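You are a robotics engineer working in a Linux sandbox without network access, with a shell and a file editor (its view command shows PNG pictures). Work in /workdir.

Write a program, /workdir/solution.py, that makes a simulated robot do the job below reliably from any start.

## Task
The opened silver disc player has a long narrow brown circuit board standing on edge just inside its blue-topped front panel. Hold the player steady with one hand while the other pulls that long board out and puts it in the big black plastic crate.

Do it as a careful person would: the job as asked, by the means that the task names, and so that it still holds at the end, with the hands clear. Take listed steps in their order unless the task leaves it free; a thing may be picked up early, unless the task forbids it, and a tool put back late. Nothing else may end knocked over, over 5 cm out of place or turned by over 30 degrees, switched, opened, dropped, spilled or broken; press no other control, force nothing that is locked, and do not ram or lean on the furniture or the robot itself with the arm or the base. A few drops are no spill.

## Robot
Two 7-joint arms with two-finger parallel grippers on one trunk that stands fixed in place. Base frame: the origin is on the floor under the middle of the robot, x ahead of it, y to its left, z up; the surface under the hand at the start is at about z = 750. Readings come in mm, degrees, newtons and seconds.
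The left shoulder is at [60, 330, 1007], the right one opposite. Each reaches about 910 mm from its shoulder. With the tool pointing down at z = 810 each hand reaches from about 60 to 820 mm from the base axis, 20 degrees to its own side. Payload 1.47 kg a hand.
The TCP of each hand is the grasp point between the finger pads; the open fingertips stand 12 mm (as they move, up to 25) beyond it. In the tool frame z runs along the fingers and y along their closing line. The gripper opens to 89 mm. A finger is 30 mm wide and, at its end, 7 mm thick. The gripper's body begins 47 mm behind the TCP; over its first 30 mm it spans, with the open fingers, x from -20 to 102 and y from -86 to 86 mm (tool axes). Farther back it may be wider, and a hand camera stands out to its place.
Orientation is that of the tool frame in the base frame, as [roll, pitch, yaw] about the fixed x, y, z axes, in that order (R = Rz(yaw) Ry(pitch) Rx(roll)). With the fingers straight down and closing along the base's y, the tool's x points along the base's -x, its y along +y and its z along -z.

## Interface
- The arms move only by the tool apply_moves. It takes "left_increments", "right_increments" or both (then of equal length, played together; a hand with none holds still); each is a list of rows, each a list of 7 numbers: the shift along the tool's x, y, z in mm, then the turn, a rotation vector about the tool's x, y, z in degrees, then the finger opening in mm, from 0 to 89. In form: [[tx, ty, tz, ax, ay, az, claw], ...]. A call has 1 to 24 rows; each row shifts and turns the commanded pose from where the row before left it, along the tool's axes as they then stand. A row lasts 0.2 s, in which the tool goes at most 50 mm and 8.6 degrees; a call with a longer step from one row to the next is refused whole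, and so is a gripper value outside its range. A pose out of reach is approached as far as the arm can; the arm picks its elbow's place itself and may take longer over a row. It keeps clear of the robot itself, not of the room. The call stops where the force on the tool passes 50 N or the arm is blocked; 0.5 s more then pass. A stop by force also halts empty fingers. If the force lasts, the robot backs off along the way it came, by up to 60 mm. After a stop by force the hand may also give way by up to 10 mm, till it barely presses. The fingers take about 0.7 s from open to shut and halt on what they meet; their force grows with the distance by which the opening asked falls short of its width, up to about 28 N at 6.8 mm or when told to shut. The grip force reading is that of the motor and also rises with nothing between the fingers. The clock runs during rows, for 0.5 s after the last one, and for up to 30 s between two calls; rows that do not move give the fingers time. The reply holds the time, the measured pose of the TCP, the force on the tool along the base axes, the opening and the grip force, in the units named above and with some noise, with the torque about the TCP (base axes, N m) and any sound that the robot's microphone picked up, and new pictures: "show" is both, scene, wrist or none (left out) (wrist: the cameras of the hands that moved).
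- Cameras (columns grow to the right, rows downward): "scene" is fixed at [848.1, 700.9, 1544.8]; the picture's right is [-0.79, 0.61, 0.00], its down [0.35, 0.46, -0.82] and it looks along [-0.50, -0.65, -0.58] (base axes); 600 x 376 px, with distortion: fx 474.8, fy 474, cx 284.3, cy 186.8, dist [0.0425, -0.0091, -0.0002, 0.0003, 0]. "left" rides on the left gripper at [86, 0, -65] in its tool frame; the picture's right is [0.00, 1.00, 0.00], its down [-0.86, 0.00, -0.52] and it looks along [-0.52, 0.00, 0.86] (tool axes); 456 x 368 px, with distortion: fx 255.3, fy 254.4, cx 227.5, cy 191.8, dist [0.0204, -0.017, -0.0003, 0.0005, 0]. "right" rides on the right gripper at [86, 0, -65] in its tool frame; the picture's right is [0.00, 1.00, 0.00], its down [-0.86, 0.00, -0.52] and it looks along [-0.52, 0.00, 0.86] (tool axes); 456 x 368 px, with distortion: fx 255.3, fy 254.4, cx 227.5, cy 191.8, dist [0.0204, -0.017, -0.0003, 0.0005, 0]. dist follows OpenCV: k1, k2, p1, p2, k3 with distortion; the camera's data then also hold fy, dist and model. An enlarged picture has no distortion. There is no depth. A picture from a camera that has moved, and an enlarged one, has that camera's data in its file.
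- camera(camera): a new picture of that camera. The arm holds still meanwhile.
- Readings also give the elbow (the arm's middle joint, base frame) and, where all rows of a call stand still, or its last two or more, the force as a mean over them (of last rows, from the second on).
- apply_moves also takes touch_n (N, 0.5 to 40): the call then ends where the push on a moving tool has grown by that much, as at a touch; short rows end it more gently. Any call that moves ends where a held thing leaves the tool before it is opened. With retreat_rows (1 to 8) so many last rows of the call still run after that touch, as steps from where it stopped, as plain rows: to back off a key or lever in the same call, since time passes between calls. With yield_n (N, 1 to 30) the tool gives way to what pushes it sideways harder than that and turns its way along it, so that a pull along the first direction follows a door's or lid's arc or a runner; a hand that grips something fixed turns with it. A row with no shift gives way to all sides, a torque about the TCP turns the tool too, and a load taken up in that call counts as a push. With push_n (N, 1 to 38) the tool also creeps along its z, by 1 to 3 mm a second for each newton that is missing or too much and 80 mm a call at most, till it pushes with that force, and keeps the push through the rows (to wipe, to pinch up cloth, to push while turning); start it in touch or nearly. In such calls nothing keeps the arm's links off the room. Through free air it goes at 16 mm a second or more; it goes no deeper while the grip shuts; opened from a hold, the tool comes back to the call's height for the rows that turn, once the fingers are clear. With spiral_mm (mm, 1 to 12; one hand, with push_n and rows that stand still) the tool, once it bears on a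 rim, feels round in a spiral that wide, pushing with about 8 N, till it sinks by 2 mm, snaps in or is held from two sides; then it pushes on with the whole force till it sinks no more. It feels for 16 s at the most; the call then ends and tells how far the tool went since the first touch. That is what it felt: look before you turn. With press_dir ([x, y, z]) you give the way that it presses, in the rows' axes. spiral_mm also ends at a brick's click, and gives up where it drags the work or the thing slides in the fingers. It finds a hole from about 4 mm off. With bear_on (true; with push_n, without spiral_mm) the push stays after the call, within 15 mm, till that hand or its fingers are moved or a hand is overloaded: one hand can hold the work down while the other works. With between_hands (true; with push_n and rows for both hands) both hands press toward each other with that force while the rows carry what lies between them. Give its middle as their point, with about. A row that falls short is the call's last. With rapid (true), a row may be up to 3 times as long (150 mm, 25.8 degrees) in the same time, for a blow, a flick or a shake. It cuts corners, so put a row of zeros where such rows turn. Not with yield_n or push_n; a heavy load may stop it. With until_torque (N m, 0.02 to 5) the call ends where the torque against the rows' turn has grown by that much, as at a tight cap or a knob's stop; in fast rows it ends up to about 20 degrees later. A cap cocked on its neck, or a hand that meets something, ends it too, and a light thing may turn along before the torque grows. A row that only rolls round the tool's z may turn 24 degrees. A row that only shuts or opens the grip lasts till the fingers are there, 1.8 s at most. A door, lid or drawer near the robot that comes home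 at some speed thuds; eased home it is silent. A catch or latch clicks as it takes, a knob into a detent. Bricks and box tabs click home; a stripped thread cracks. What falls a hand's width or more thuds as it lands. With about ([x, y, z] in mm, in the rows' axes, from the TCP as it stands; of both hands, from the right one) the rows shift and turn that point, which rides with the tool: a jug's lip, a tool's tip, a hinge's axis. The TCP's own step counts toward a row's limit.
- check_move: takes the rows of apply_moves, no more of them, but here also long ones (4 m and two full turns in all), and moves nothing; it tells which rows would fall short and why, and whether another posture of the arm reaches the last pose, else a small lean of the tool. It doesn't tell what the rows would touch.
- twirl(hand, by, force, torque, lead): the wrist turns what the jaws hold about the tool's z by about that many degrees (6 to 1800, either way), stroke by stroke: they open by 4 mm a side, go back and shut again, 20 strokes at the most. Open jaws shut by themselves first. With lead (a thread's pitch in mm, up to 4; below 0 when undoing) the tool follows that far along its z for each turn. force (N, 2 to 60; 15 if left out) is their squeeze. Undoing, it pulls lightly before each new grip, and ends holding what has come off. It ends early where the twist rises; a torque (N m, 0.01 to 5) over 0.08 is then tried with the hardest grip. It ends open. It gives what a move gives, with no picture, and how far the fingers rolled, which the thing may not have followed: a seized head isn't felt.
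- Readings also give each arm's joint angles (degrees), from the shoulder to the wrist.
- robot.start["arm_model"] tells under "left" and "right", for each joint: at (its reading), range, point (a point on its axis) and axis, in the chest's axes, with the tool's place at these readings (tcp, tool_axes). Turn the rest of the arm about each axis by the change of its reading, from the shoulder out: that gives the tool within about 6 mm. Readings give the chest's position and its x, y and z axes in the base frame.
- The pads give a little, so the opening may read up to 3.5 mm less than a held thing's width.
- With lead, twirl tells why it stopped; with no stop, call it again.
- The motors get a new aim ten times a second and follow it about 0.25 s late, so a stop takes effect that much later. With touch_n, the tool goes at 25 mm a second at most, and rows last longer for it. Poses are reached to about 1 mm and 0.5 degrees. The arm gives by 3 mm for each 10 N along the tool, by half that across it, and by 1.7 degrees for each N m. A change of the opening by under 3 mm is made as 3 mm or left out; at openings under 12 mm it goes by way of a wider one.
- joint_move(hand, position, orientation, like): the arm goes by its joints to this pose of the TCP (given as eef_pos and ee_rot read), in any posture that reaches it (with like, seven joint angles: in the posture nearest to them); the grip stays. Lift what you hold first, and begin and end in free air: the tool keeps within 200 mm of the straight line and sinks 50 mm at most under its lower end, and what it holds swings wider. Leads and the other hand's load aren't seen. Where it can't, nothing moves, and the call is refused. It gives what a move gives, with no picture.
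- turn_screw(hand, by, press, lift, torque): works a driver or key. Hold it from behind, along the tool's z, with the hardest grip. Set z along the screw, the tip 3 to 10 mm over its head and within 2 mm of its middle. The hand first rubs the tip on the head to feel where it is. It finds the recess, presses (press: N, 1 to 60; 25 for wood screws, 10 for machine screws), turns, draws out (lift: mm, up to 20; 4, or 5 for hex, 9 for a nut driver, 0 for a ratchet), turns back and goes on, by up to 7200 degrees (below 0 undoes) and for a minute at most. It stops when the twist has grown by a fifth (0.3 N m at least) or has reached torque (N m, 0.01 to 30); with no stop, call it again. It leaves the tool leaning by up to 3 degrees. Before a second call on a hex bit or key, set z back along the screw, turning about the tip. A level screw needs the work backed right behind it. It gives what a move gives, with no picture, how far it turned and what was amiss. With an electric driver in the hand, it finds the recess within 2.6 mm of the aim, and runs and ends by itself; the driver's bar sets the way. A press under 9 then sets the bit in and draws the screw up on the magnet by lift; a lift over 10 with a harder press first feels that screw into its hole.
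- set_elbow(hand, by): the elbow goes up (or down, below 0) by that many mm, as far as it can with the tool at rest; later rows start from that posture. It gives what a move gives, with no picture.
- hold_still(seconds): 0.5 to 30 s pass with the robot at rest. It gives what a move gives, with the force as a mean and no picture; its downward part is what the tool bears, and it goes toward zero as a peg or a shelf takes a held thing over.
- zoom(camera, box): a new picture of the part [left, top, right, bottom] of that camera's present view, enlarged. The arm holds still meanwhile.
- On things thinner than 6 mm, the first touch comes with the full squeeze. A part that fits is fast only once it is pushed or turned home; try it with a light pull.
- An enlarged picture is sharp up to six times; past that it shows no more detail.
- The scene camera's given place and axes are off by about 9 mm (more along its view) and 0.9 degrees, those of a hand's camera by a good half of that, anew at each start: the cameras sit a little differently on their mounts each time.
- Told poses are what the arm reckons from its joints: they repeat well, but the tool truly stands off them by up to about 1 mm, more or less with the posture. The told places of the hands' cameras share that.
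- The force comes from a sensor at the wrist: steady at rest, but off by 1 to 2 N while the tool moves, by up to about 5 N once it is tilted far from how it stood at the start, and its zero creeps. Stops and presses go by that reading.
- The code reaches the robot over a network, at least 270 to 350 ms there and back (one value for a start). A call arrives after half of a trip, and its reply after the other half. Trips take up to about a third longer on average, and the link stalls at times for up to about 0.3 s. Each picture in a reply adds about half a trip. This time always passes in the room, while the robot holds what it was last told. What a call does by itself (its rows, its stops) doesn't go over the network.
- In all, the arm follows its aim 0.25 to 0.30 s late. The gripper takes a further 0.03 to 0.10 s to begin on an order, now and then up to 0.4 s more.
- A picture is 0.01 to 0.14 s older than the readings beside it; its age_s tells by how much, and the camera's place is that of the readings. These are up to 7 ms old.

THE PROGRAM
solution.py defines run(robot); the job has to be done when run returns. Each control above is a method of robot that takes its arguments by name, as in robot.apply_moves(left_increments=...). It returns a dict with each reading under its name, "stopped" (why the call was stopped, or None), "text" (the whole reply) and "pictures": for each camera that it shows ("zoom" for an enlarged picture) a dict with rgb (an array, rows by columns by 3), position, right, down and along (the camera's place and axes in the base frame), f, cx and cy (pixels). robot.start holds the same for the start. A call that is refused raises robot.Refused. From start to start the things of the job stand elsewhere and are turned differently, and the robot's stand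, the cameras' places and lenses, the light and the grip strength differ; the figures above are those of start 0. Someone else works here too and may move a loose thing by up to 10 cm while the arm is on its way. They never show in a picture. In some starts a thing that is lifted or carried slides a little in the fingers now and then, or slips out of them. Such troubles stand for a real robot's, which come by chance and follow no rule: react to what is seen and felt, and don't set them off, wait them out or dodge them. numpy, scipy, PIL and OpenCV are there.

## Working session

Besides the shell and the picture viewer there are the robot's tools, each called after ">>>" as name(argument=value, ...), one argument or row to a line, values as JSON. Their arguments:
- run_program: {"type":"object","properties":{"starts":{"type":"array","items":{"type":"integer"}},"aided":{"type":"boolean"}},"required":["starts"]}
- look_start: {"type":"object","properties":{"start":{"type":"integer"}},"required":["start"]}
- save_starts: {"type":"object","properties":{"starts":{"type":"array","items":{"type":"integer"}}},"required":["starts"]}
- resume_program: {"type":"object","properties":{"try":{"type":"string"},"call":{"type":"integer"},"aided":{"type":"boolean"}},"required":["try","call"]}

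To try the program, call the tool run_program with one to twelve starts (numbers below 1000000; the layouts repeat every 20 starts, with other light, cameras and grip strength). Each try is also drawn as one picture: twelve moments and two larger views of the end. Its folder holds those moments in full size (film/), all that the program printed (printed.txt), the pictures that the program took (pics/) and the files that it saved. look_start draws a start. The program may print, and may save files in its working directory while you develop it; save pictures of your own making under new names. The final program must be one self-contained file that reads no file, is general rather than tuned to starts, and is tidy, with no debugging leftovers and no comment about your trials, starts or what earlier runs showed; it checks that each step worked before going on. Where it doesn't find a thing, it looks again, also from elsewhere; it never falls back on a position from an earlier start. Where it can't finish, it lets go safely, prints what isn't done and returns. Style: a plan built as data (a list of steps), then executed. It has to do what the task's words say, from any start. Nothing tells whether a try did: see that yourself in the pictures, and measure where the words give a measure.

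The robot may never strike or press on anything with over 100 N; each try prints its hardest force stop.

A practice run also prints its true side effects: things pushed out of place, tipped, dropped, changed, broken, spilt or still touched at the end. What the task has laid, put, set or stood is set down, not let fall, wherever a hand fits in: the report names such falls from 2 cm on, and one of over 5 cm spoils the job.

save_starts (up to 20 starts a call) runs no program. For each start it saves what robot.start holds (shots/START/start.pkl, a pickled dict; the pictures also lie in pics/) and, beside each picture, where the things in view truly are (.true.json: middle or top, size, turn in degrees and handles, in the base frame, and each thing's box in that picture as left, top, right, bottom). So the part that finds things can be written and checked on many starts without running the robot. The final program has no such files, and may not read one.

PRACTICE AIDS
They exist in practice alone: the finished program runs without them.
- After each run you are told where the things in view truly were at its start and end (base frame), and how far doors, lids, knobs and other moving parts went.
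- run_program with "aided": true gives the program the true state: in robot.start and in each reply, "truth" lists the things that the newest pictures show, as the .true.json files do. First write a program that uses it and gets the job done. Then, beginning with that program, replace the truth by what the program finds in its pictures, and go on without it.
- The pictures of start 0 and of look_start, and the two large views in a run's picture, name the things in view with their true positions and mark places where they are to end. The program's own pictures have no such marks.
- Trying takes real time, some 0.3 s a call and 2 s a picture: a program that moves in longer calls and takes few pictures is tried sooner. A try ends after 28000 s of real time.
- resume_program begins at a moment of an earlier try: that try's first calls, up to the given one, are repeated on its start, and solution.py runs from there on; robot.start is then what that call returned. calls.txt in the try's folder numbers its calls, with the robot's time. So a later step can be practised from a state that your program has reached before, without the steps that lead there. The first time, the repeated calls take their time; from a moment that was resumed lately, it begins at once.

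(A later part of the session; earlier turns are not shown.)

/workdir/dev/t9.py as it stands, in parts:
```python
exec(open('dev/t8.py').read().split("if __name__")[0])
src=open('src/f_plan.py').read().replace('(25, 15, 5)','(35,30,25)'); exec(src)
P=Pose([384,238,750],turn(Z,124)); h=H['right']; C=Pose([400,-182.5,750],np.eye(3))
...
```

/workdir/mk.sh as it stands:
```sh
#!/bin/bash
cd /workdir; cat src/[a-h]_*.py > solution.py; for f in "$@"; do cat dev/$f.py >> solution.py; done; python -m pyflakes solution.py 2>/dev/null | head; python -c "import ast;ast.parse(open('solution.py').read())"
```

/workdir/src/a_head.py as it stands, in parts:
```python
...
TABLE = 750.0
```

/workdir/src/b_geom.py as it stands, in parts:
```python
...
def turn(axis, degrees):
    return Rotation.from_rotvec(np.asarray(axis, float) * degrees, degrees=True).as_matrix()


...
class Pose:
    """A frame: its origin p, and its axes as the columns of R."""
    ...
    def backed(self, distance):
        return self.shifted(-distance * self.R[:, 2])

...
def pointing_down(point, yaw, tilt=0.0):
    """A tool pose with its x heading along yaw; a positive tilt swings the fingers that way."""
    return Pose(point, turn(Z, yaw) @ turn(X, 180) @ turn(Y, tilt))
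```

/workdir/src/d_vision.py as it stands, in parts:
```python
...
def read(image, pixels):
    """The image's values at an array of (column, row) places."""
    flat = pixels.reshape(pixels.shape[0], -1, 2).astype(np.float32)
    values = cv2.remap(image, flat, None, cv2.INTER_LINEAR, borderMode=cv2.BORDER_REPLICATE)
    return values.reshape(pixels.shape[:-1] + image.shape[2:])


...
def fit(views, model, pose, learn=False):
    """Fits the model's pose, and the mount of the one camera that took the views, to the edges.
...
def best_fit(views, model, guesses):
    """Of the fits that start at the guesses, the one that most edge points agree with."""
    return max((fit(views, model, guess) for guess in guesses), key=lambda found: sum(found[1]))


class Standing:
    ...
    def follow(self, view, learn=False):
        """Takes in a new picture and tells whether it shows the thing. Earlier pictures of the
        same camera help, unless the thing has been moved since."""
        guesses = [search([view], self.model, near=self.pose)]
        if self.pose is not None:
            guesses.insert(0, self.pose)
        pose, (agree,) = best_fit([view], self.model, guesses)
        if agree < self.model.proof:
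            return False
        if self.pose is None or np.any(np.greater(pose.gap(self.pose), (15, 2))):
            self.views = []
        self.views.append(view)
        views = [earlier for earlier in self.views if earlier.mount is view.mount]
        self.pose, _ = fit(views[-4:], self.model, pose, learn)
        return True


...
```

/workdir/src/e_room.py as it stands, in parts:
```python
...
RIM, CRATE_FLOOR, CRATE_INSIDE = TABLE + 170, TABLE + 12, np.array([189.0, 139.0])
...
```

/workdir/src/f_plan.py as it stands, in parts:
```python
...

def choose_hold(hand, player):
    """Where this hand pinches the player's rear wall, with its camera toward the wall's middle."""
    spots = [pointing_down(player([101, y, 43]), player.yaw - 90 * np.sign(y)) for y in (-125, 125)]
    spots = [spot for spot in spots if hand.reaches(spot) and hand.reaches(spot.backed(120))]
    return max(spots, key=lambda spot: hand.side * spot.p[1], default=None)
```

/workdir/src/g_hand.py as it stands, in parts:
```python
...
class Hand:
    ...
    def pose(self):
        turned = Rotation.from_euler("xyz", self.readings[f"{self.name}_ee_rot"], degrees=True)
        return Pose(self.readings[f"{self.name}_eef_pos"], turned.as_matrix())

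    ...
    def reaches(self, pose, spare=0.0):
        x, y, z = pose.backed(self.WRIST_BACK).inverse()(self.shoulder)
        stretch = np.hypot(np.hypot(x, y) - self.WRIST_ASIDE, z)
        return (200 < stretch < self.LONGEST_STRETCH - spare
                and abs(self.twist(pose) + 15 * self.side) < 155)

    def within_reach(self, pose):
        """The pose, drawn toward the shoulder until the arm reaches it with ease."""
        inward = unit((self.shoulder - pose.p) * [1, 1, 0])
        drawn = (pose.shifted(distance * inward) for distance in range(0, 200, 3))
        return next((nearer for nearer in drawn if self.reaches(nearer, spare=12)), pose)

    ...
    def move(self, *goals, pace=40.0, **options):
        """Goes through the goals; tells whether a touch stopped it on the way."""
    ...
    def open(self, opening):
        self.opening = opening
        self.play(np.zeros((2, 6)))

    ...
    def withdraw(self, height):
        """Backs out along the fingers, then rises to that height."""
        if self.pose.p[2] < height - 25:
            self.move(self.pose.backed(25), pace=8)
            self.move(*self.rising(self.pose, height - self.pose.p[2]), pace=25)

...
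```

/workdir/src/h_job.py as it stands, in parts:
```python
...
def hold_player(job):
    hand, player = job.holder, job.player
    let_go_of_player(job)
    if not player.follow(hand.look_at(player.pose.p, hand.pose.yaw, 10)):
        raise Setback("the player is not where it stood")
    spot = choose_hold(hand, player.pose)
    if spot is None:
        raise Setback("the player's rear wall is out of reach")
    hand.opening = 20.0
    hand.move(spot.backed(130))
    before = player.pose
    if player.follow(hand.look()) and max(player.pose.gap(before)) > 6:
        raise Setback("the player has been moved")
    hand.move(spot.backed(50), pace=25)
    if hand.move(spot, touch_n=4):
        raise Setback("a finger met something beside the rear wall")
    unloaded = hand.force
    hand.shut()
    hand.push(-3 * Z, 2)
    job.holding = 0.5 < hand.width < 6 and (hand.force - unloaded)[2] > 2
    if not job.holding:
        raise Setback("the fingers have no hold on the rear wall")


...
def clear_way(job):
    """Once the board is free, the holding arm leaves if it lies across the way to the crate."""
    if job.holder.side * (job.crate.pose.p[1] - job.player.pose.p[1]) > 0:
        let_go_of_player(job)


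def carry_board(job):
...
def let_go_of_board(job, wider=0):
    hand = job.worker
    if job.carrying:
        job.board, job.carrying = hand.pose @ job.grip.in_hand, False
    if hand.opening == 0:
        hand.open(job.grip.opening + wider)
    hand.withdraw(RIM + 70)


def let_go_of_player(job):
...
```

>>> run_program(
  starts=[2,0],
)

```text
start 2: the program ran to its end; ended at 125 s after 52 calls; force stops 0; side effects: none; picture: runs/019_start2/film.png
truly, at the start (base frame, mm): opened disc player middle [384.0, 238.0, 778.0], turned 124.0 degrees; long front panel board middle [433.0, 180.0, 781.0], turned 124.0 degrees; plastic crate middle [400.0, -182.0, 835.0], turned -180.0 degrees
truly, at the end (base frame, mm): opened disc player middle [385.0, 238.0, 778.0], turned 124.0 degrees; long front panel board middle [378.0, -224.0, 774.0], turned 95.0 degrees; plastic crate middle [400.0, -182.0, 835.0], turned -180.0 degrees; tied cable bundle middle [390.0, 530.0, 756.0], turned 115.0 degrees; adapter cover middle [530.0, -460.0, 787.0], turned 102.0 degrees; dusty circuit board middle [390.0, -640.0, 757.0], turned 87.0 degrees; wall adapter middle [525.0, -469.0, 761.0], turned 102.0 degrees; red wiring loom middle [335.0, 299.0, 772.0]; fan rotor middle [550.0, -600.0, 763.0], turned to 0.0 degrees (shut 0.0, open 360.0); cooling fan middle [550.0, -600.0, 762.0], turned 90.0 degrees; power supply board middle [474.0, 310.0, 772.0], turned 124.0 degrees
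truly, parts that move: fan rotor turns from 0 (shut) to 360 (open) degrees: 0 at the start, 0 to 0 on the way, 0 at the end
Done: the board lies in the crate.

start 0: the program ran to its end; ended at 219 s after 84 calls; force stops 0; side effects: none; picture: runs/019_start0/film.png
truly, at the start (base frame, mm): opened disc player middle [434.0, 288.0, 778.0], turned 124.0 degrees; long front panel board middle [483.0, 230.0, 781.0], turned 124.0 degrees; plastic crate middle [450.0, -132.0, 835.0], turned -180.0 degrees; white loom plug middle [327.0, 277.0, 770.0], turned 124.0 degrees; green logic board middle [330.0, 226.0, 766.0], turned 124.0 degrees; red wiring loom middle [384.0, 349.0, 772.0]
truly, at the end (base frame, mm): opened disc player middle [436.0, 282.0, 778.0], turned 125.0 degrees; long front panel board middle [486.0, 226.0, 781.0], turned 125.0 degrees; plastic crate middle [450.0, -132.0, 835.0], turned -180.0 degrees; tied cable bundle middle [440.0, 580.0, 756.0], turned 115.0 degrees; dusty circuit board middle [440.0, -590.0, 757.0], turned 87.0 degrees; red wiring loom middle [385.0, 342.0, 772.0]; adapter cover middle [580.0, -410.0, 787.0], turned 102.0 degrees; white loom plug middle [330.0, 269.0, 770.0], turned 125.0 degrees; power supply board middle [524.0, 357.0, 772.0], turned 125.0 degrees; fan rotor middle [600.0, -550.0, 763.0], turned to 0.0 degrees (shut 0.0, open 360.0); cooling fan middle [600.0, -550.0, 762.0], turned 90.0 degrees; wall adapter middle [575.0, -419.0, 761.0], turned 102.0 degrees
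truly, parts that move: fan rotor turns from 0 (shut) to 360 (open) degrees: 0 at the start, 0 to 0 on the way, 0 at the end
Could not hold the player: the fingers have no hold on the rear wall.
Could not hold the player: the fingers have no hold on the rear wall.
Could not hold the player: the fingers have no hold on the rear wall.
Could not hold the player: the fingers have no hold on the rear wall.
Could not hold the player: the fingers have no hold on the rear wall.
Could not hold the player: the fingers have no hold on the rear wall.
Not done: hold the player; measure the player; grip the board; pull the board out; clear the way to the crate; carry the board; set the board down in the crate; see that the board lies in the crate; let go and move clear
```

```bash
cd /workdir; cut -c1-190 runs/019_start2/log.txt; echo; head -42 runs/019_start0/log.txt | cut -c1-190
```

```text
find the player and the crate
   see disc player True (array([393.1, 237.4, 750.2]), 123.9) 1 
   see disc player True (array([382. , 235.8, 750.5]), 123.7) 2 
   see disc player True (array([382. , 239.2, 750.7]), 124.2) 3 
   see crate True (array([ 407.3, -185. ,  750. ]), -0.3) 1 
   see crate True (array([ 395.1, -182.6,  750.1]), -0.2) 2 
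   see crate True (array([ 397.3, -183.3,  750.3]), 0.2) 3 
     9.7 l 18  [ 350.6  519.9 1120.3] [-180.     0.   -45.1] F [-0.1 -0.3  0.2] w 88.8 J47 114.7 -62.1  
    14.5 r 19  [ 349.4 -520.7 1120.5] [-180.    -0.1   44.9] F [0.1 0.2 0.1] w 88.8 J47 114.9 -64.1  
    17.2 r 9  [ 392.4 -190.8 1101.9] [-179.9  -25.9   60. ] F [-0.4  0.2  0.2] w 88.8 J47 135.8 -47.9  
   see crate True (array([ 401.7, -181.3,  750.7]), 1.1) 4 
    21.3 r 9  [ 349.8 -520.2 1119.5] [180.   -0.3  45. ] F [-0.1  0.1  0.2] w 88.8 J47 115.1 -63.9  
    23.5 l 7  [ 377.3  246.8 1103.1] [-179.7  -26.   -60.1] F [-0.1  0.   0.7] w 88.8 J47 137.7 -50.8  
   see disc player True (array([383.6, 237.7, 751. ]), 123.7) 4 
    26.5 l 7  [ 349.8  521.2 1119.4] [179.9  -0.2 -44.9] F [ 0.  -0.1  0.3] w 88.8 J47 114.8 -61.7  
share the work between the hands
hold the player
    28.5 l 1  [ 350.2  519.6 1119.4] [180.   -0.2 -44.9] F [0.  0.  0.4] w 88.8 J47 114.9 -61.5  
    30.9 l 8  [ 384.5  235.4 1003.2] [180.  -20.5 -45.1] F [ 0.2 -0.4  0.8] w 88.8 J47 152.3 -34.3  
   see disc player True (array([382.8, 237.7, 751.3]), 123.8) 5 
    36.0 l 17  [430.7 390.9 923.7] [-179.7    0.  -146.1] F [-0.4  0.2 -0.1] w 19.7 J47 139.5 -140.6  
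   see disc player False (array([382.8, 237.7, 751.3]), 123.8) 5 
    38.4 l 4  [430.  391.2 844.3] [-179.9   -0.2 -146. ] F [-0.1  0.3  0.3] w 19.7 J47 146.0 -146.3  
    41.2 l 2 {'touch_n': 4} [430.7 390.8 794.2] [ 179.8    0.  -146.6] F [-0.3  0.4  0.1] w 19.7 J47 148.1 -158.9  
    44.6 l 12 {'yield_n': 1} [430.8 391.  794.4] [ 179.8    0.1 -145.9] F [-0.7 -0.2  1.1] w 1.9 J47 148.1 -158.3  
    45.8 l 2  [430.8 391.  794.4] [ 179.8    0.  -145.9] F [-5.6 -0.5 10.9] w 1.9 J47 148.0 -158.6  
measure the player
    51.0 r 18  [428.3 177.3 988.3] [-179.8  -15.8  123.6] F [-0.5  0.2  0. ] w 88.8 J47 78.8 -78.4  
    56.0 r 15  [446.6 170.8 989. ] [-179.7  -15.9   14. ] F [0.  0.1 0. ] w 88.8 J47 88.6 42.2  
   see disc player True (array([384.1, 236.4, 751.7]), 124.0) 6 
   see disc player True (array([384.3, 237.5, 751.9]), 123.9) 7 
grip the board
    61.8 r 14  [557.6 225.5 920.8] [179.8 -24.8  87.6] F [-0.5  0.   0.5] w 88.8 J47 64.0 -50.5  
   see disc player True (array([384.3, 237.4, 752. ]), 123.9) 8 [ 0.8 -0.4  2.8  0.  -0.1  0.2]
    65.2 r 3  [559.  257.8 853.2] [-180.   -25.    87.9] F [-0.4 -0.1  0.4] w 13.7 J47 55.8 -50.0  
    67.8 r 2 {'touch_n': 4} [559.6 275.9 812.2] [-179.9  -25.    87.9] F [-0.6  0.2  0. ] w 13.7 J47 47.8 -49.2  
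    71.3 r 12 {'yield_n': 1} [559.1 276.6 812.7] [-180.   -25.1   88. ] F [-0.6  0.4  0.1] w 4.8 J47 48.0 -49.2  
   grip 95.79911569234272 [559.8 276.4 812.5] 14.0
pull the board out
    73.2 r 4  [559.8 276.8 818.3] [179.9 -25.2  88. ] F [-0.9  0.7 -0.4] w 4.8 J47 47.8 -49.0  ['heard: pop']
    74.8 r 4  [559.1 276.5 823.8] [-180.   -25.1   87.9] F [-0.5  0.2 -0.5] w 4.3 J47 47.8 -48.8  
    77.6 r 10  [550.3 270.5 888.7] [-180.   -25.1   87.9] F [-0.8  0.1 -1. ] w 4.3 J47 51.9 -47.1  
clear the way to the crate
carry the board
    80.2 r 9  [ 527.5  242.3 1030. ] [-179.9  -25.    87.9] F [-0.4 -0.1 -1.3] w 4.3 J47 52.0 -43.5  
    83.8 r 14  [ 541.5 -103.7 1034.8] [179.9 -25.1  79. ] F [-0.6  0.1 -0.6] w 4.3 J47 110.3 -73.3  
   see crate True (array([ 400. , -180.5,  750.6]), 0.1) 5 
set the board down in the crate
    86.3 r 1  [ 539.5 -107.1 1016.7] [-179.9  -25.1   77.7] F [-0.5 -0.2 -0.7] w 4.3 J47 113.3 -73.6  
    92.7 r 5 {'touch_n': 4} [ 512.1 -136.6  898.6] [-179.9  -25.1   77.7] F [-0.2 -0.1 -0.6] w 4.3 J47 130.2 -87.2  
    97.0 r 3 {'touch_n': 2.5} [ 511.9 -135.6  821.2] [-180.   -25.1   77.7] F [-0.2  0.   0.5] w 4.3 J47 131.9 -98.0 stopped in row 3 (right hand): the force on the tool changed by as much a
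    98.7 r 2  [ 511.8 -135.5  821.2] [180.  -25.   77.7] F [-0.4  0.2  0.1] w 24.0 J47 131.9 -98.0  
   100.2 r 4  [ 509.5 -146.   843.8] [180.  -25.   77.7] F [-0.5  0.4 -0.1] w 24.0 J47 132.8 -95.8  
   102.3 r 6  [ 509.5 -146.5  990. ] [180.  -25.   77.7] F [-0.2  0.  -0.3] w 24.0 J47 124.2 -79.4  
see that the board lies in the crate
   104.5 r 7  [ 386.4 -243.7 1016.9] [179.9 -28.4 124. ] F [-0.5 -0.2  0.1] w 88.8 J47 126.2 -128.1  
   106.5 r 4  [ 325.4 -153.6 1003.4] [180.   -2.8 123.9] F [-0.2 -0.3 -0.1] w 88.8 J47 139.3 -100.5  
   110.1 r 12  [ 411.8 -181.7 1012.5] [179.9  -9.   44. ] F [-0.4 -0.1  0. ] w 88.8 J47 135.5 -34.7  
   board [ 374.  -226.6  764.7] in player [-379.6  267.    12.9] x [0.99, -0.14, -0.02] y [0.14, 0.99, 0.0] [51, 52, 52]
   see crate True (array([ 400.6, -180.2,  749.4]), 0.0) 6 
let go and move clear
   114.8 l 2  [431.3 391.5 792.9] [ 179.8    0.1 -145.9] F [-0.3  0.1 -0.3] w 19.9 J47 148.1 -158.9  
   116.3 l 4  [431.7 391.7 817.9] [ 179.8    0.1 -145.8] F [-0.3  0.   0. ] w 19.9 J47 147.3 -151.0  
   119.0 l 9  [429.9 391.8 989.8] [ 179.8    0.1 -145.8] F [-0.1  0.2  0.1] w 19.9 J47 131.8 -139.5  
   122.5 l 14  [ 351.   519.8 1120.2] [-179.9   -0.2  -45.2] F [-0.3  0.   0.2] w 19.9 J47 114.9 -63.7  
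   125.3 r 10  [ 349.5 -519.9 1120.2] [-179.8   -0.1   44.8] F [-0.3 -0.2 -0.4] w 88.8 J47 115.3 -73.2  

find the player and the crate
   see disc player True (array([443. , 306.3, 750. ]), 124.1) 1 
   see disc player True (array([441.7, 286. , 749.5]), 123.7) 1 
   see disc player True (array([437.1, 285.8, 749.3]), 123.7) 2 
   see crate True (array([ 451. , -141.7,  749.8]), 0.6) 1 
   see crate True (array([ 456.5, -133.1,  749. ]), -0.2) 2 
   see crate True (array([ 450.8, -141.1,  748.7]), -0.3) 3 
     9.9 l 18  [ 350.6  519.5 1121.2] [-180.    -0.1  -45.1] F [-0.3 -0.1  0.2] w 88.8 J47 113.8 -52.6  
    14.7 r 19  [ 349.7 -521.1 1119. ] [-179.8    0.1   44.9] F [-0.6  0.1 -0.1] w 88.8 J47 115.1 -67.3  
    18.4 r 10  [ 446.1 -149.2 1100.5] [179.9 -26.   60.2] F [-0.1  0.4 -0.1] w 88.8 J47 127.3 -50.0  
   see crate True (array([ 452.2, -129.4,  749. ]), 0.7) 4 
    23.4 r 10  [ 348.7 -518.4 1120.2] [179.9   0.   45. ] F [-0.1  0.1 -0.3] w 88.8 J47 115.5 -66.8  
    25.7 l 7  [ 432.6  293.9 1100.1] [179.6 -25.8 -59.9] F [0.7 0.3 0.1] w 88.8 J47 129.3 -47.2  
   see disc player True (array([434.8, 287.6, 748.6]), 123.8) 3 
    28.9 l 7  [ 348.8  520.8 1120.3] [-179.8   -0.2  -44.8] F [0.3 0.  0.4] w 88.8 J47 114.1 -51.9  
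share the work between the hands
hold the player
    32.2 r 1  [ 349.8 -520.6 1120.2] [179.9   0.   45. ] F [-0.3  0.1  0.1] w 88.8 J47 115.2 -67.1  
    38.1 r 21  [ 439.2  289.9 1003.9] [-179.8  -21.1   44.7] F [-0.3  0.5 -0.2] w 88.8 J47 65.0 27.4  
   see disc player True (array([435.9, 287.7, 748.1]), 123.8) 4 
    41.9 r 5  [275.8 303.  920.1] [179.9   0.1  33.8] F [-0.2  0.  -0.1] w 19.6 J47 59.9 46.5  
   see disc player False (array([435.9, 287.7, 748.1]), 123.8) 4 
    44.6 r 4  [275.8 301.5 840.2] [179.8   0.1  33.8] F [-0.2  0.4 -0.4] w 19.6 J47 68.2 48.7  
    47.5 r 2 {'touch_n': 4} [275.6 302.1 791.7] [180.   -0.3  33.9] F [-0.6  0.2  0. ] w 19.6 J47 70.6 49.6  
    51.0 r 12 {'yield_n': 1} [273.7 302.9 792.6] [179.8  -0.2  34.5] F [-0.9  0.2  0.1] w 8.8 J47 70.2 49.2  
    52.2 r 2  [273.6 302.9 792.6] [179.7  -0.2  34.5] F [-1.2 -2.3  4.7] w 8.8 J47 70.1 49.2  
  !! Setback('the fingers have no hold on the rear wall')
hold the player
    54.1 r 2  [273.6 302.9 792.5] [179.7  -0.2  34.5] F [-0.1  0.3  0. ] w 19.6 J47 70.2 49.2  
    55.8 r 4  [273.3 303.3 814.1] [179.7  -0.2  34.5] F [-0.2 -0.1 -0.2] w 19.6 J47 69.4 48.8  
    58.5 r 9  [272.3 297.6 988.6] [179.7  -0.2  34.5] F [-0.2  0.1 -0.1] w 19.6 J47 50.4 44.9  
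    64.3 r 21  [ 350.7 -519.2 1119.3] [-179.8    0.2   45.1] F [-0.2 -0.3 -0.2] w 19.6 J47 114.7 -61.2  
    70.3 r 21  [ 440.9  289.2 1003.7] [-179.8  -21.2   44.9] F [-0.4  0.6 -0.1] w 88.4 J47 65.8 23.9  
   see disc player True (array([435.4, 286.7, 747.6]), 123.9) 5 
    73.8 r 5  [275.  299.9 918.8] [179.7  -0.2  34. ] F [-0.6  0.  -0.1] w 20.4 J47 62.2 43.9  
   see disc player False (array([435.4, 286.7, 747.6]), 123.9) 5 
    76.2 r 4  [276.  301.5 841.6] [-179.9    0.1   34. ] F [-0.3  0.   0.2] w 20.4 J47 68.9 44.5  
    79.2 r 2 {'touch_n': 4} [274.5 300.5 789.8] [180.    0.1  33.5] F [-0.6 -0.1  0.2] w 20.4 J47 71.4 45.6  
    82.6 r 12 {'yield_n': 1} [273.8 301.5 790.2] [179.5   0.2  34.7] F [-0.9  0.3 -0.1] w 8.8 J47 70.5 44.9  
    83.9 r 2  [273.7 301.5 790.2] [179.5   0.1  34.7] F [-1.2 -2.5  5.2] w 8.8 J47 70.5 44.9  
  !! Setback('the fingers have no hold on the rear wall')
hold the player
```

```bash
cd /workdir && ls runs/019_start0/pics | grep png | head -12; python - <<'E'
import cv2,glob,numpy as np
f=sorted(glob.glob('runs/019_start0/pics/*right.png'))
print(f[:6])
ims=[cv2.resize((255*(cv2.imread(x)/255.)**.7).astype('u1'),None,fx=1.7,fy=1.7,interpolation=cv2.INTER_CUBIC) for x in f[3:5]]
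cv2.imwrite('dev/m.png',np.hstack(ims))
E
```

```text
000_left.png
000_right.png
000_scene.png
001_scene.png
002_left.png
003_right.png
009_right.png
013_left.png
019_right.png
021_right.png
036_right.png
038_right.png
['runs/019_start0/pics/000_right.png', 'runs/019_start0/pics/003_right.png', 'runs/019_start0/pics/009_right.png', 'runs/019_start0/pics/019_right.png', 'runs/019_start0/pics/021_right.png', 'runs/019_start0/pics/036_right.png']
```

View /workdir/dev/m.png

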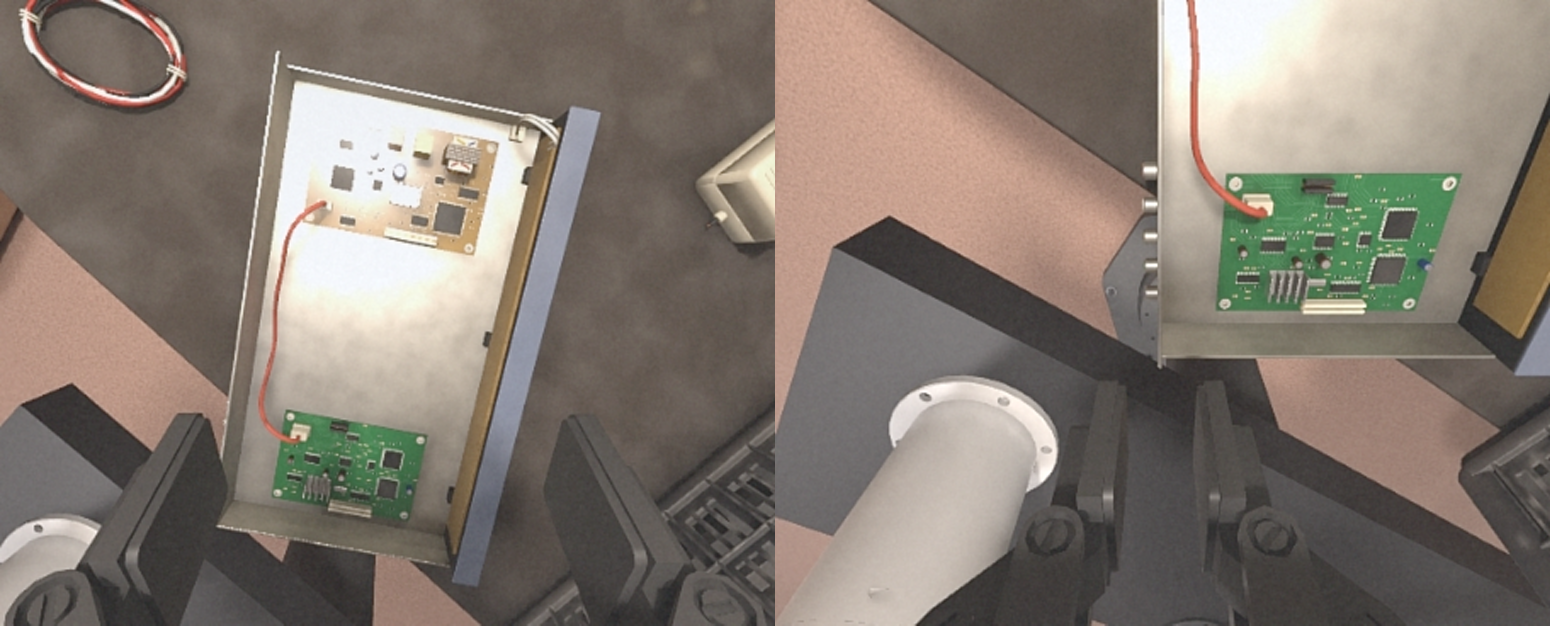

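```bash
cd /workdir && python - <<'E'
s=open('src/d_vision.py').read()
s=s.replace('''            guesses.insert(0, self.pose)
        pose, (agree,) = best_fit([view], self.model, guesses)
''','''            guesses.insert(0, on_table(self.pose))
        pose, (agree,) = best_fit([view], self.model, guesses)
''').replace("fit(views[-4:], self.model, pose, learn)","fit(views[-4:], self.model, on_table(pose), learn)")
open('src/d_vision.py','w').write(s)
s=open('src/b_geom.py').read()
s+='''

def on_table(pose):
    return Pose([*pose.p[:2], TABLE], turn(Z, pose.yaw))
'''
open('src/b_geom.py','w').write(s)
s=open('src/f_plan.py').read()
a=s.index('def choose_hold')
s=s[:a]+'''def choose_hold(hand, player):
    """Where this hand pinches the player's rear wall, with its camera toward the wall's middle.
    At one end the pinch is shallow, to stay above the sockets."""
    spots = [pointing_down(player([101, y, z]), player.yaw - 90 * np.sign(y))
             for y, z in ((-125, 43), (125, 62))]
    spots = [spot for spot in spots if hand.reaches(spot) and hand.reaches(spot.backed(100))]
    return max(spots, key=lambda spot: hand.side * spot.p[1], default=None)
'''
open('src/f_plan.py','w').write(s)
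s=open('src/h_job.py').read()
s=s.replace("    hand.move(spot.backed(130))\n","    hand.move(hand.within_reach(spot.backed(190)))\n").replace("    hand.move(spot.backed(50), pace=25)\n","    hand.move(spot.backed(100), spot.backed(50), pace=25)\n")
s=s.replace("    hand.withdraw(RIM + 70)\n    hand.move(hand.standby)\n","    hand.withdraw(RIM + 70)\n")
s=s.replace('''job.player.pose.p[1]) > 0:
        let_go_of_player(job)
''','''job.player.pose.p[1]) > 0:
        let_go_of_player(job)
        job.holder.move(job.holder.standby)
''').replace('''    let_go_of_player(job)
    job.worker.move(job.worker.standby)
''','''    let_go_of_player(job)
    for hand in (job.holder, job.worker):
        hand.move(hand.standby)
''')
open('src/h_job.py','w').write(s)
E
./mk.sh trace
```

```text
(no output)
```

>>> run_program(
  starts=[0,1,14,18],
)

```text
start 0: the program ran to its end; ended at 111 s after 48 calls; force stops 0; side effects: front board is still touched; picture: runs/020_start0/film.png
truly, at the start (base frame, mm): opened disc player middle [434.0, 288.0, 778.0], turned 124.0 degrees; long front panel board middle [483.0, 230.0, 781.0], turned 124.0 degrees; plastic crate middle [450.0, -132.0, 835.0], turned -180.0 degrees; white loom plug middle [327.0, 277.0, 770.0], turned 124.0 degrees; green logic board middle [330.0, 226.0, 766.0], turned 124.0 degrees; red wiring loom middle [384.0, 349.0, 772.0]
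truly, at the end (base frame, mm): opened disc player middle [434.0, 288.0, 778.0], turned 124.0 degrees; long front panel board middle [458.0, 12.0, 1009.0], turned 115.0 degrees; plastic crate middle [450.0, -132.0, 835.0], turned -180.0 degrees; white loom plug middle [328.0, 277.0, 770.0], turned 124.0 degrees; green logic board middle [331.0, 226.0, 766.0], turned 124.0 degrees; red wiring loom middle [385.0, 349.0, 772.0]; adapter cover middle [722.0, 166.0, 787.0], turned 85.0 degrees; wall adapter middle [715.0, 159.0, 761.0], turned 85.0 degrees; power supply board middle [524.0, 360.0, 772.0], turned 124.0 degrees; medium transformer middle [680.0, -80.0, 774.0], turned 105.0 degrees; small transformer middle [710.0, -180.0, 767.0], turned 70.0 degrees; kitchen scale middle [900.0, -20.0, 759.0], turned 93.0 degrees
truly, parts that move: fan rotor turns from 0 (shut) to 360 (open) degrees: 0 at the start, 0 to 0 on the way, 0 at the end
Could not clear the way to the crate: the right hand did not get where it was sent.
Could not carry the board: the left hand did not get where it was sent.
Could not carry the board: the left hand did not get where it was sent.
Could not carry the board: the left hand did not get where it was sent.
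Could not carry the board: the left hand did not get where it was sent.
Could not carry the board: the left hand did not get where it was sent.
Could not carry the board: the left hand did not get where it was sent.
While letting go: the left hand did not get where it was sent.
While letting go: the right hand did not get where it was sent.
Not done: carry the board; set the board down in the crate; see that the board lies in the crate; let go and move clear

start 1: the program ran to its end; ended at 166 s after 68 calls; force stops 0; side effects: none; picture: runs/020_start1/film.png
truly, at the start (base frame, mm): opened disc player middle [384.0, 188.0, 778.0], turned 124.0 degrees; long front panel board middle [433.0, 130.0, 781.0], turned 124.0 degrees; plastic crate middle [400.0, -233.0, 835.0], turned 180.0 degrees; medium transformer middle [630.0, -180.0, 774.0], turned 105.0 degrees; red wiring loom middle [334.0, 249.0, 772.0]
truly, at the end (base frame, mm): opened disc player middle [384.0, 188.0, 778.0], turned 124.0 degrees; long front panel board middle [376.0, -270.0, 774.0], turned 94.0 degrees; plastic crate middle [400.0, -232.0, 835.0], turned 180.0 degrees; tied cable bundle middle [390.0, 480.0, 756.0], turned 115.0 degrees; adapter cover middle [530.0, -510.0, 787.0], turned 102.0 degrees; wall adapter middle [525.0, -519.0, 761.0], turned 102.0 degrees; dusty circuit board middle [390.0, -690.0, 757.0], turned 87.0 degrees; fan rotor middle [550.0, -650.0, 763.0], turned to 0.0 degrees (shut 0.0, open 360.0); cooling fan middle [550.0, -650.0, 762.0], turned 90.0 degrees; red wiring loom middle [334.0, 249.0, 772.0]
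truly, parts that move: fan rotor turns from 0 (shut) to 360 (open) degrees: 0 at the start, 0 to 0 on the way, 0 at the end
Could not pull the board out: the board has slipped out of the fingers.
Could not see that the board lies in the crate: the board is not in the crate.
Done: the board lies in the crate.

start 14: the program ran to its end; ended at 117 s after 45 calls; force stops 0; side effects: none; picture: runs/020_start14/film.png
truly, at the start (base frame, mm): opened disc player middle [384.0, 238.0, 778.0], turned 124.0 degrees; long front panel board middle [433.0, 180.0, 781.0], turned 124.0 degrees; plastic crate middle [400.0, -183.0, 835.0], turned 180.0 degrees; white loom plug middle [278.0, 227.0, 770.0], turned 124.0 degrees; green logic board middle [281.0, 176.0, 766.0], turned 124.0 degrees; red wiring loom middle [334.0, 299.0, 772.0]; power supply board middle [474.0, 310.0, 772.0], turned 124.0 degrees
truly, at the end (base frame, mm): opened disc player middle [384.0, 238.0, 778.0], turned 124.0 degrees; long front panel board middle [406.0, -183.0, 775.0], turned 124.0 degrees; plastic crate middle [400.0, -183.0, 835.0], turned 180.0 degrees; tied cable bundle middle [390.0, 530.0, 756.0], turned 115.0 degrees; adapter cover middle [530.0, -460.0, 787.0], turned 102.0 degrees; dusty circuit board middle [390.0, -640.0, 757.0], turned 87.0 degrees; wall adapter middle [525.0, -469.0, 761.0], turned 102.0 degrees; red wiring loom middle [335.0, 299.0, 772.0]; fan rotor middle [550.0, -600.0, 763.0], turned to 0.0 degrees (shut 0.0, open 360.0); cooling fan middle [550.0, -600.0, 762.0], turned 90.0 degrees; power supply board middle [474.0, 310.0, 772.0], turned 124.0 degrees
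truly, parts that move: fan rotor turns from 0 (shut) to 360 (open) degrees: 0 at the start, 0 to 0 on the way, 0 at the end
Could not carry the board: the board has slipped out of the fingers.
Done: the board lies in the crate.

start 18: the program ran to its end; ended at 128 s after 51 calls; force stops 0; side effects: none; picture: runs/020_start18/film.png
truly, at the start (base frame, mm): opened disc player middle [384.0, 238.0, 778.0], turned 124.0 degrees; long front panel board middle [433.0, 180.0, 781.0], turned 124.0 degrees; plastic crate middle [400.0, -183.0, 835.0], turned 180.0 degrees; white loom plug middle [278.0, 227.0, 770.0], turned 124.0 degrees; green logic board middle [281.0, 176.0, 766.0], turned 124.0 degrees; red wiring loom middle [334.0, 299.0, 772.0]
truly, at the end (base frame, mm): opened disc player middle [384.0, 238.0, 778.0], turned 124.0 degrees; long front panel board middle [374.0, -221.0, 774.0], turned 94.0 degrees; plastic crate middle [400.0, -182.0, 835.0], turned -180.0 degrees; tied cable bundle middle [390.0, 530.0, 756.0], turned 115.0 degrees; adapter cover middle [530.0, -460.0, 787.0], turned 102.0 degrees; dusty circuit board middle [390.0, -640.0, 757.0], turned 87.0 degrees; wall adapter middle [525.0, -469.0, 761.0], turned 102.0 degrees; red wiring loom middle [334.0, 299.0, 772.0]; fan rotor middle [550.0, -600.0, 763.0], turned to 0.0 degrees (shut 0.0, open 360.0); cooling fan middle [550.0, -600.0, 762.0], turned 90.0 degrees; power supply board middle [474.0, 311.0, 772.0], turned 124.0 degrees
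truly, parts that move: fan rotor turns from 0 (shut) to 360 (open) degrees: 0 at the start, 0 to 0 on the way, 0 at the end
Done: the board lies in the crate.
```

```bash
cd /workdir; sed -n '/^hold the/,$p' runs/020_start0/log.txt | head -44 | cut -c1-170; echo; sed -n '/^pull the/,/^clear/p' runs/020_start1/log.txt | cut -c1-170
```

```text
hold the player
    35.3 r 21  [ 436.5  291.2 1005.3] [-179.9  -20.8   44.8] F [-0.2  1.   0.2] w 88.8 J47 64.3 27.4  
   see disc player True (array([435.7, 287.7, 749.7]), 123.8) 4 
    38.9 r 5  [ 272.4  290.5 1000.4] [180.   -0.4  34.2] F [-0.2  0.3 -0.1] w 19.6 J47 52.8 45.1  
   see disc player True (array([434.2, 287.4, 750.2]), 123.9) 5 
    42.2 r 7  [274.7 302.5 862.1] [179.9   0.   33.6] F [-0.4  0.4  0.2] w 19.6 J47 66.7 48.7  
    45.2 r 2 {'touch_n': 4} [275.1 301.7 811. ] [179.9   0.   33.7] F [-0.3  0.3  0. ] w 19.6 J47 69.8 49.4  
    48.9 r 12 {'yield_n': 1} [275.6 302.  811.3] [-179.7    0.1   34.2] F [-0.6  0.  -0.2] w 2.0 J47 69.9 48.7  
    50.2 r 2  [275.6 302.  811.3] [-179.7    0.1   34.2] F [-1.  -2.9  4.7] w 2.0 J47 69.9 48.7  
measure the player
    55.6 l 23  [484.  230.2 990.5] [-180.   -15.8  105.6] F [0.2 0.1 0.3] w 88.8 J47 112.8 129.4  
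    59.6 l 13  [498.3 220.3 990.2] [-179.7  -16.    13.8] F [-0.3 -0.2  0. ] w 88.8 J47 131.9 37.2  
   see disc player True (array([434.9, 287.7, 749.4]), 124.0) 6 
   see disc player True (array([434.7, 287.7, 749.5]), 124.1) 7 
grip the board
    65.7 l 14  [608.1 276.1 918.6] [179.8 -24.8  88.1] F [-0.7 -0.4  0.2] w 88.8 J47 98.3 115.3  
   see disc player True (array([434.5, 287.7, 749.4]), 124.1) 8 [-0.3 -3.5 -7.4 -0.2  0.3 -0. ]
    69.3 l 3  [609.6 308.6 850.6] [-179.8  -24.9   88.1] F [ 0.4 -0.5  0.3] w 13.3 J47 103.7 116.6  
    71.9 l 2 {'touch_n': 4} [609.7 328.3 810.2] [179.9 -25.2  88.2] F [ 0.1 -0.6  0.2] w 13.7 J47 106.0 118.1  
    75.4 l 12 {'yield_n': 1} [609.  328.2 809.9] [179.7 -25.2  88.3] F [-0.5 -0.1 -0.1] w 4.4 J47 106.3 118.3  
   grip 95.76695482826125 [609.8 327.5 809.9] 14.0
pull the board out
    77.8 l 4  [608.5 327.8 815.6] [179.8 -25.3  88.3] F [-0.5  1.2  0. ] w 4.4 J47 106.2 118.0  ['heard: pop']
    80.3 l 4  [608.7 327.2 822.2] [179.8 -25.3  88.2] F [-0.4  0.  -0.7] w 4.4 J47 106.0 117.6  
    83.0 l 9  [606.5 331.7 884.4] [179.8 -25.3  88.2] F [-0.2 -0.3 -0.9] w 4.4 J47 104.5 113.2  
clear the way to the crate
    84.8 r 2  [276.  302.3 811.2] [-179.7   -0.1   34.1] F [-0.1 -0.2 -0.3] w 20.0 J47 70.1 48.9  
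    86.5 r 4  [275.5 302.1 833.3] [-179.6   -0.1   34.1] F [-0.3  0.3 -0.3] w 20.0 J47 69.4 48.5  
    88.8 r 9  [275.6 301.9 935. ] [-179.7   -0.1   34.1] F [-0.5  0.2 -0.1] w 20.0 J47 59.3 46.3  
  !! Setback('the right hand did not get where it was sent')
carry the board
    91.5 l 9  [ 606.6  332.1 1032.1] [179.9 -25.3  88.2] F [-0.3 -0.1 -1. ] w 4.4 J47 90.1 104.0  
    95.4 l 16  [ 596.4   91.8 1032.5] [175.2 -18.8  82.3] F [-0.5 -0.2 -1.1] w 4.4 J47 76.0 107.0  
  !! Setback('the left hand did not get where it was sent')
carry the board
    96.8 l 3  [ 596.7   92.1 1032.8] [175.3 -18.7  82.3] F [-0.1 -0.2 -0.8] w 4.4 J47 75.9 106.9  
    98.0 l 6  [ 596.7   92.1 1032.8] [175.3 -18.7  82.3] F [-0.2 -0.4 -0.8] w 4.4 J47 75.9 106.9  
  !! Setback('the left hand did not get where it was sent')
carry the board
    99.5 l 3  [ 596.7   92.1 1032.8] [175.3 -18.7  82.3] F [-0.3 -0.4 -0.8] w 4.4 J47 75.9 106.9  
   100.5 l 6  [ 596.7   92.1 1032.8] [175.3 -18.7  82.3] F [-0.1 -0.2 -0.9] w 4.4 J47 75.9 106.9  
  !! Setback('the left hand did not get where it was sent')
carry the board
   102.0 l 3  [ 596.7   92.1 1032.8] [175.3 -18.7  82.3] F [ 0.  -0.3 -0.9] w 4.4 J47 75.9 106.9  

pull the board out
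    76.3 r 4  [558.6 226.9 815.2] [179.7 -25.1  88.2] F [-0.3 -0.3 -0.4] w 4.8 J47 68.5 -57.2  ['heard: pop']
    78.0 r 4  [558.7 227.2 822.3] [179.6 -25.2  88.2] F [-0.4 -0.2 -0.5] w 4.8 J47 68.4 -56.9  
    80.8 r 9  [556.6 230.3 879.9] [179.7 -25.1  88.1] F [-0.3 -0.1  0. ] w 0.0 J47 66.0 -53.9 stopped in row 9 (right hand): the held thing left the tool; the commanded  
  !! Slipped('the board has slipped out of the fingers')
see that the board lies in the crate
    82.5 r 2  [556.5 230.4 879.8] [179.7 -25.1  88.1] F [-0.3 -0.1 -0.2] w 13.9 J47 66.0 -53.9  
    84.1 r 4  [556.3 219.8 901.4] [179.8 -25.   88.1] F [-0.4 -0.1 -0.3] w 13.9 J47 68.0 -54.0  
    86.1 r 6  [555.8 219.9 990.6] [179.7 -25.   88.1] F [-0.4 -0.2 -0.3] w 13.9 J47 57.7 -49.8  
    88.2 r 6  [ 447.8   97.6 1016.7] [179.9 -28.  124.2] F [-0.6 -0.2 -0.5] w 88.4 J47 91.4 -93.3  
    90.5 r 4  [ 387.8  189.2 1005. ] [179.7  -3.2 124.2] F [-0.5  0.1  0.3] w 88.4 J47 74.6 -64.1  
    94.2 r 12  [ 473.9  160.6 1011. ] [179.9  -8.7  44. ] F [-0.1  0.1  0.1] w 88.4 J47 76.3 6.2  
   board [427.5 112.7 778.8] in player [-86.4   5.9  29.4] x [0.11, -0.0, -0.99] y [0.0, 1.0, -0.0] [45, 45, 39]
   see crate False (array([ 402.3, -230.8,  749.3]), 1.4) 4 
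  !! Setback('the board is not in the crate')
grip the board
   100.7 r 11  [551.  170.1 918.2] [-179.9  -25.1   88.2] F [-0.6 -0.2  0.4] w 88.4 J47 81.1 -56.1  
   see disc player True (array([383.7, 187.7, 749.7]), 124.1) 8 
   104.4 r 3  [550.3 201.7 848.2] [-180.   -24.9   88.3] F [-0.7 -0.3 -0.1] w 14.3 J47 77.1 -56.1  
   107.0 r 2 {'touch_n': 4} [551.4 219.9 808.4] [-180.   -24.9   88.3] F [-0.5 -0.4 -0.2] w 14.3 J47 72.5 -55.4  
   110.7 r 12 {'yield_n': 1} [551.4 219.8 808.4] [179.9 -25.   87.8] F [-0.5 -0.4  0.2] w 4.8 J47 73.0 -55.0  
   grip 85.59838331507939 [551.7 220.4 808.3] 14.0
pull the board out
   112.3 r 4  [551.2 219.7 814. ] [179.7 -25.1  87.9] F [-0.6 -0.2 -0.3] w 4.8 J47 73.2 -54.9  
   114.0 r 4  [551.7 219.2 820.7] [179.7 -25.   87.9] F [-1.2 -0.2 -0.6] w 4.8 J47 73.2 -54.7  
   116.6 r 9  [549.  223.  883.4] [179.7 -25.   87.9] F [-0.6 -0.3 -0.6] w 4.8 J47 70.9 -51.8  
clear the way to the crate
```

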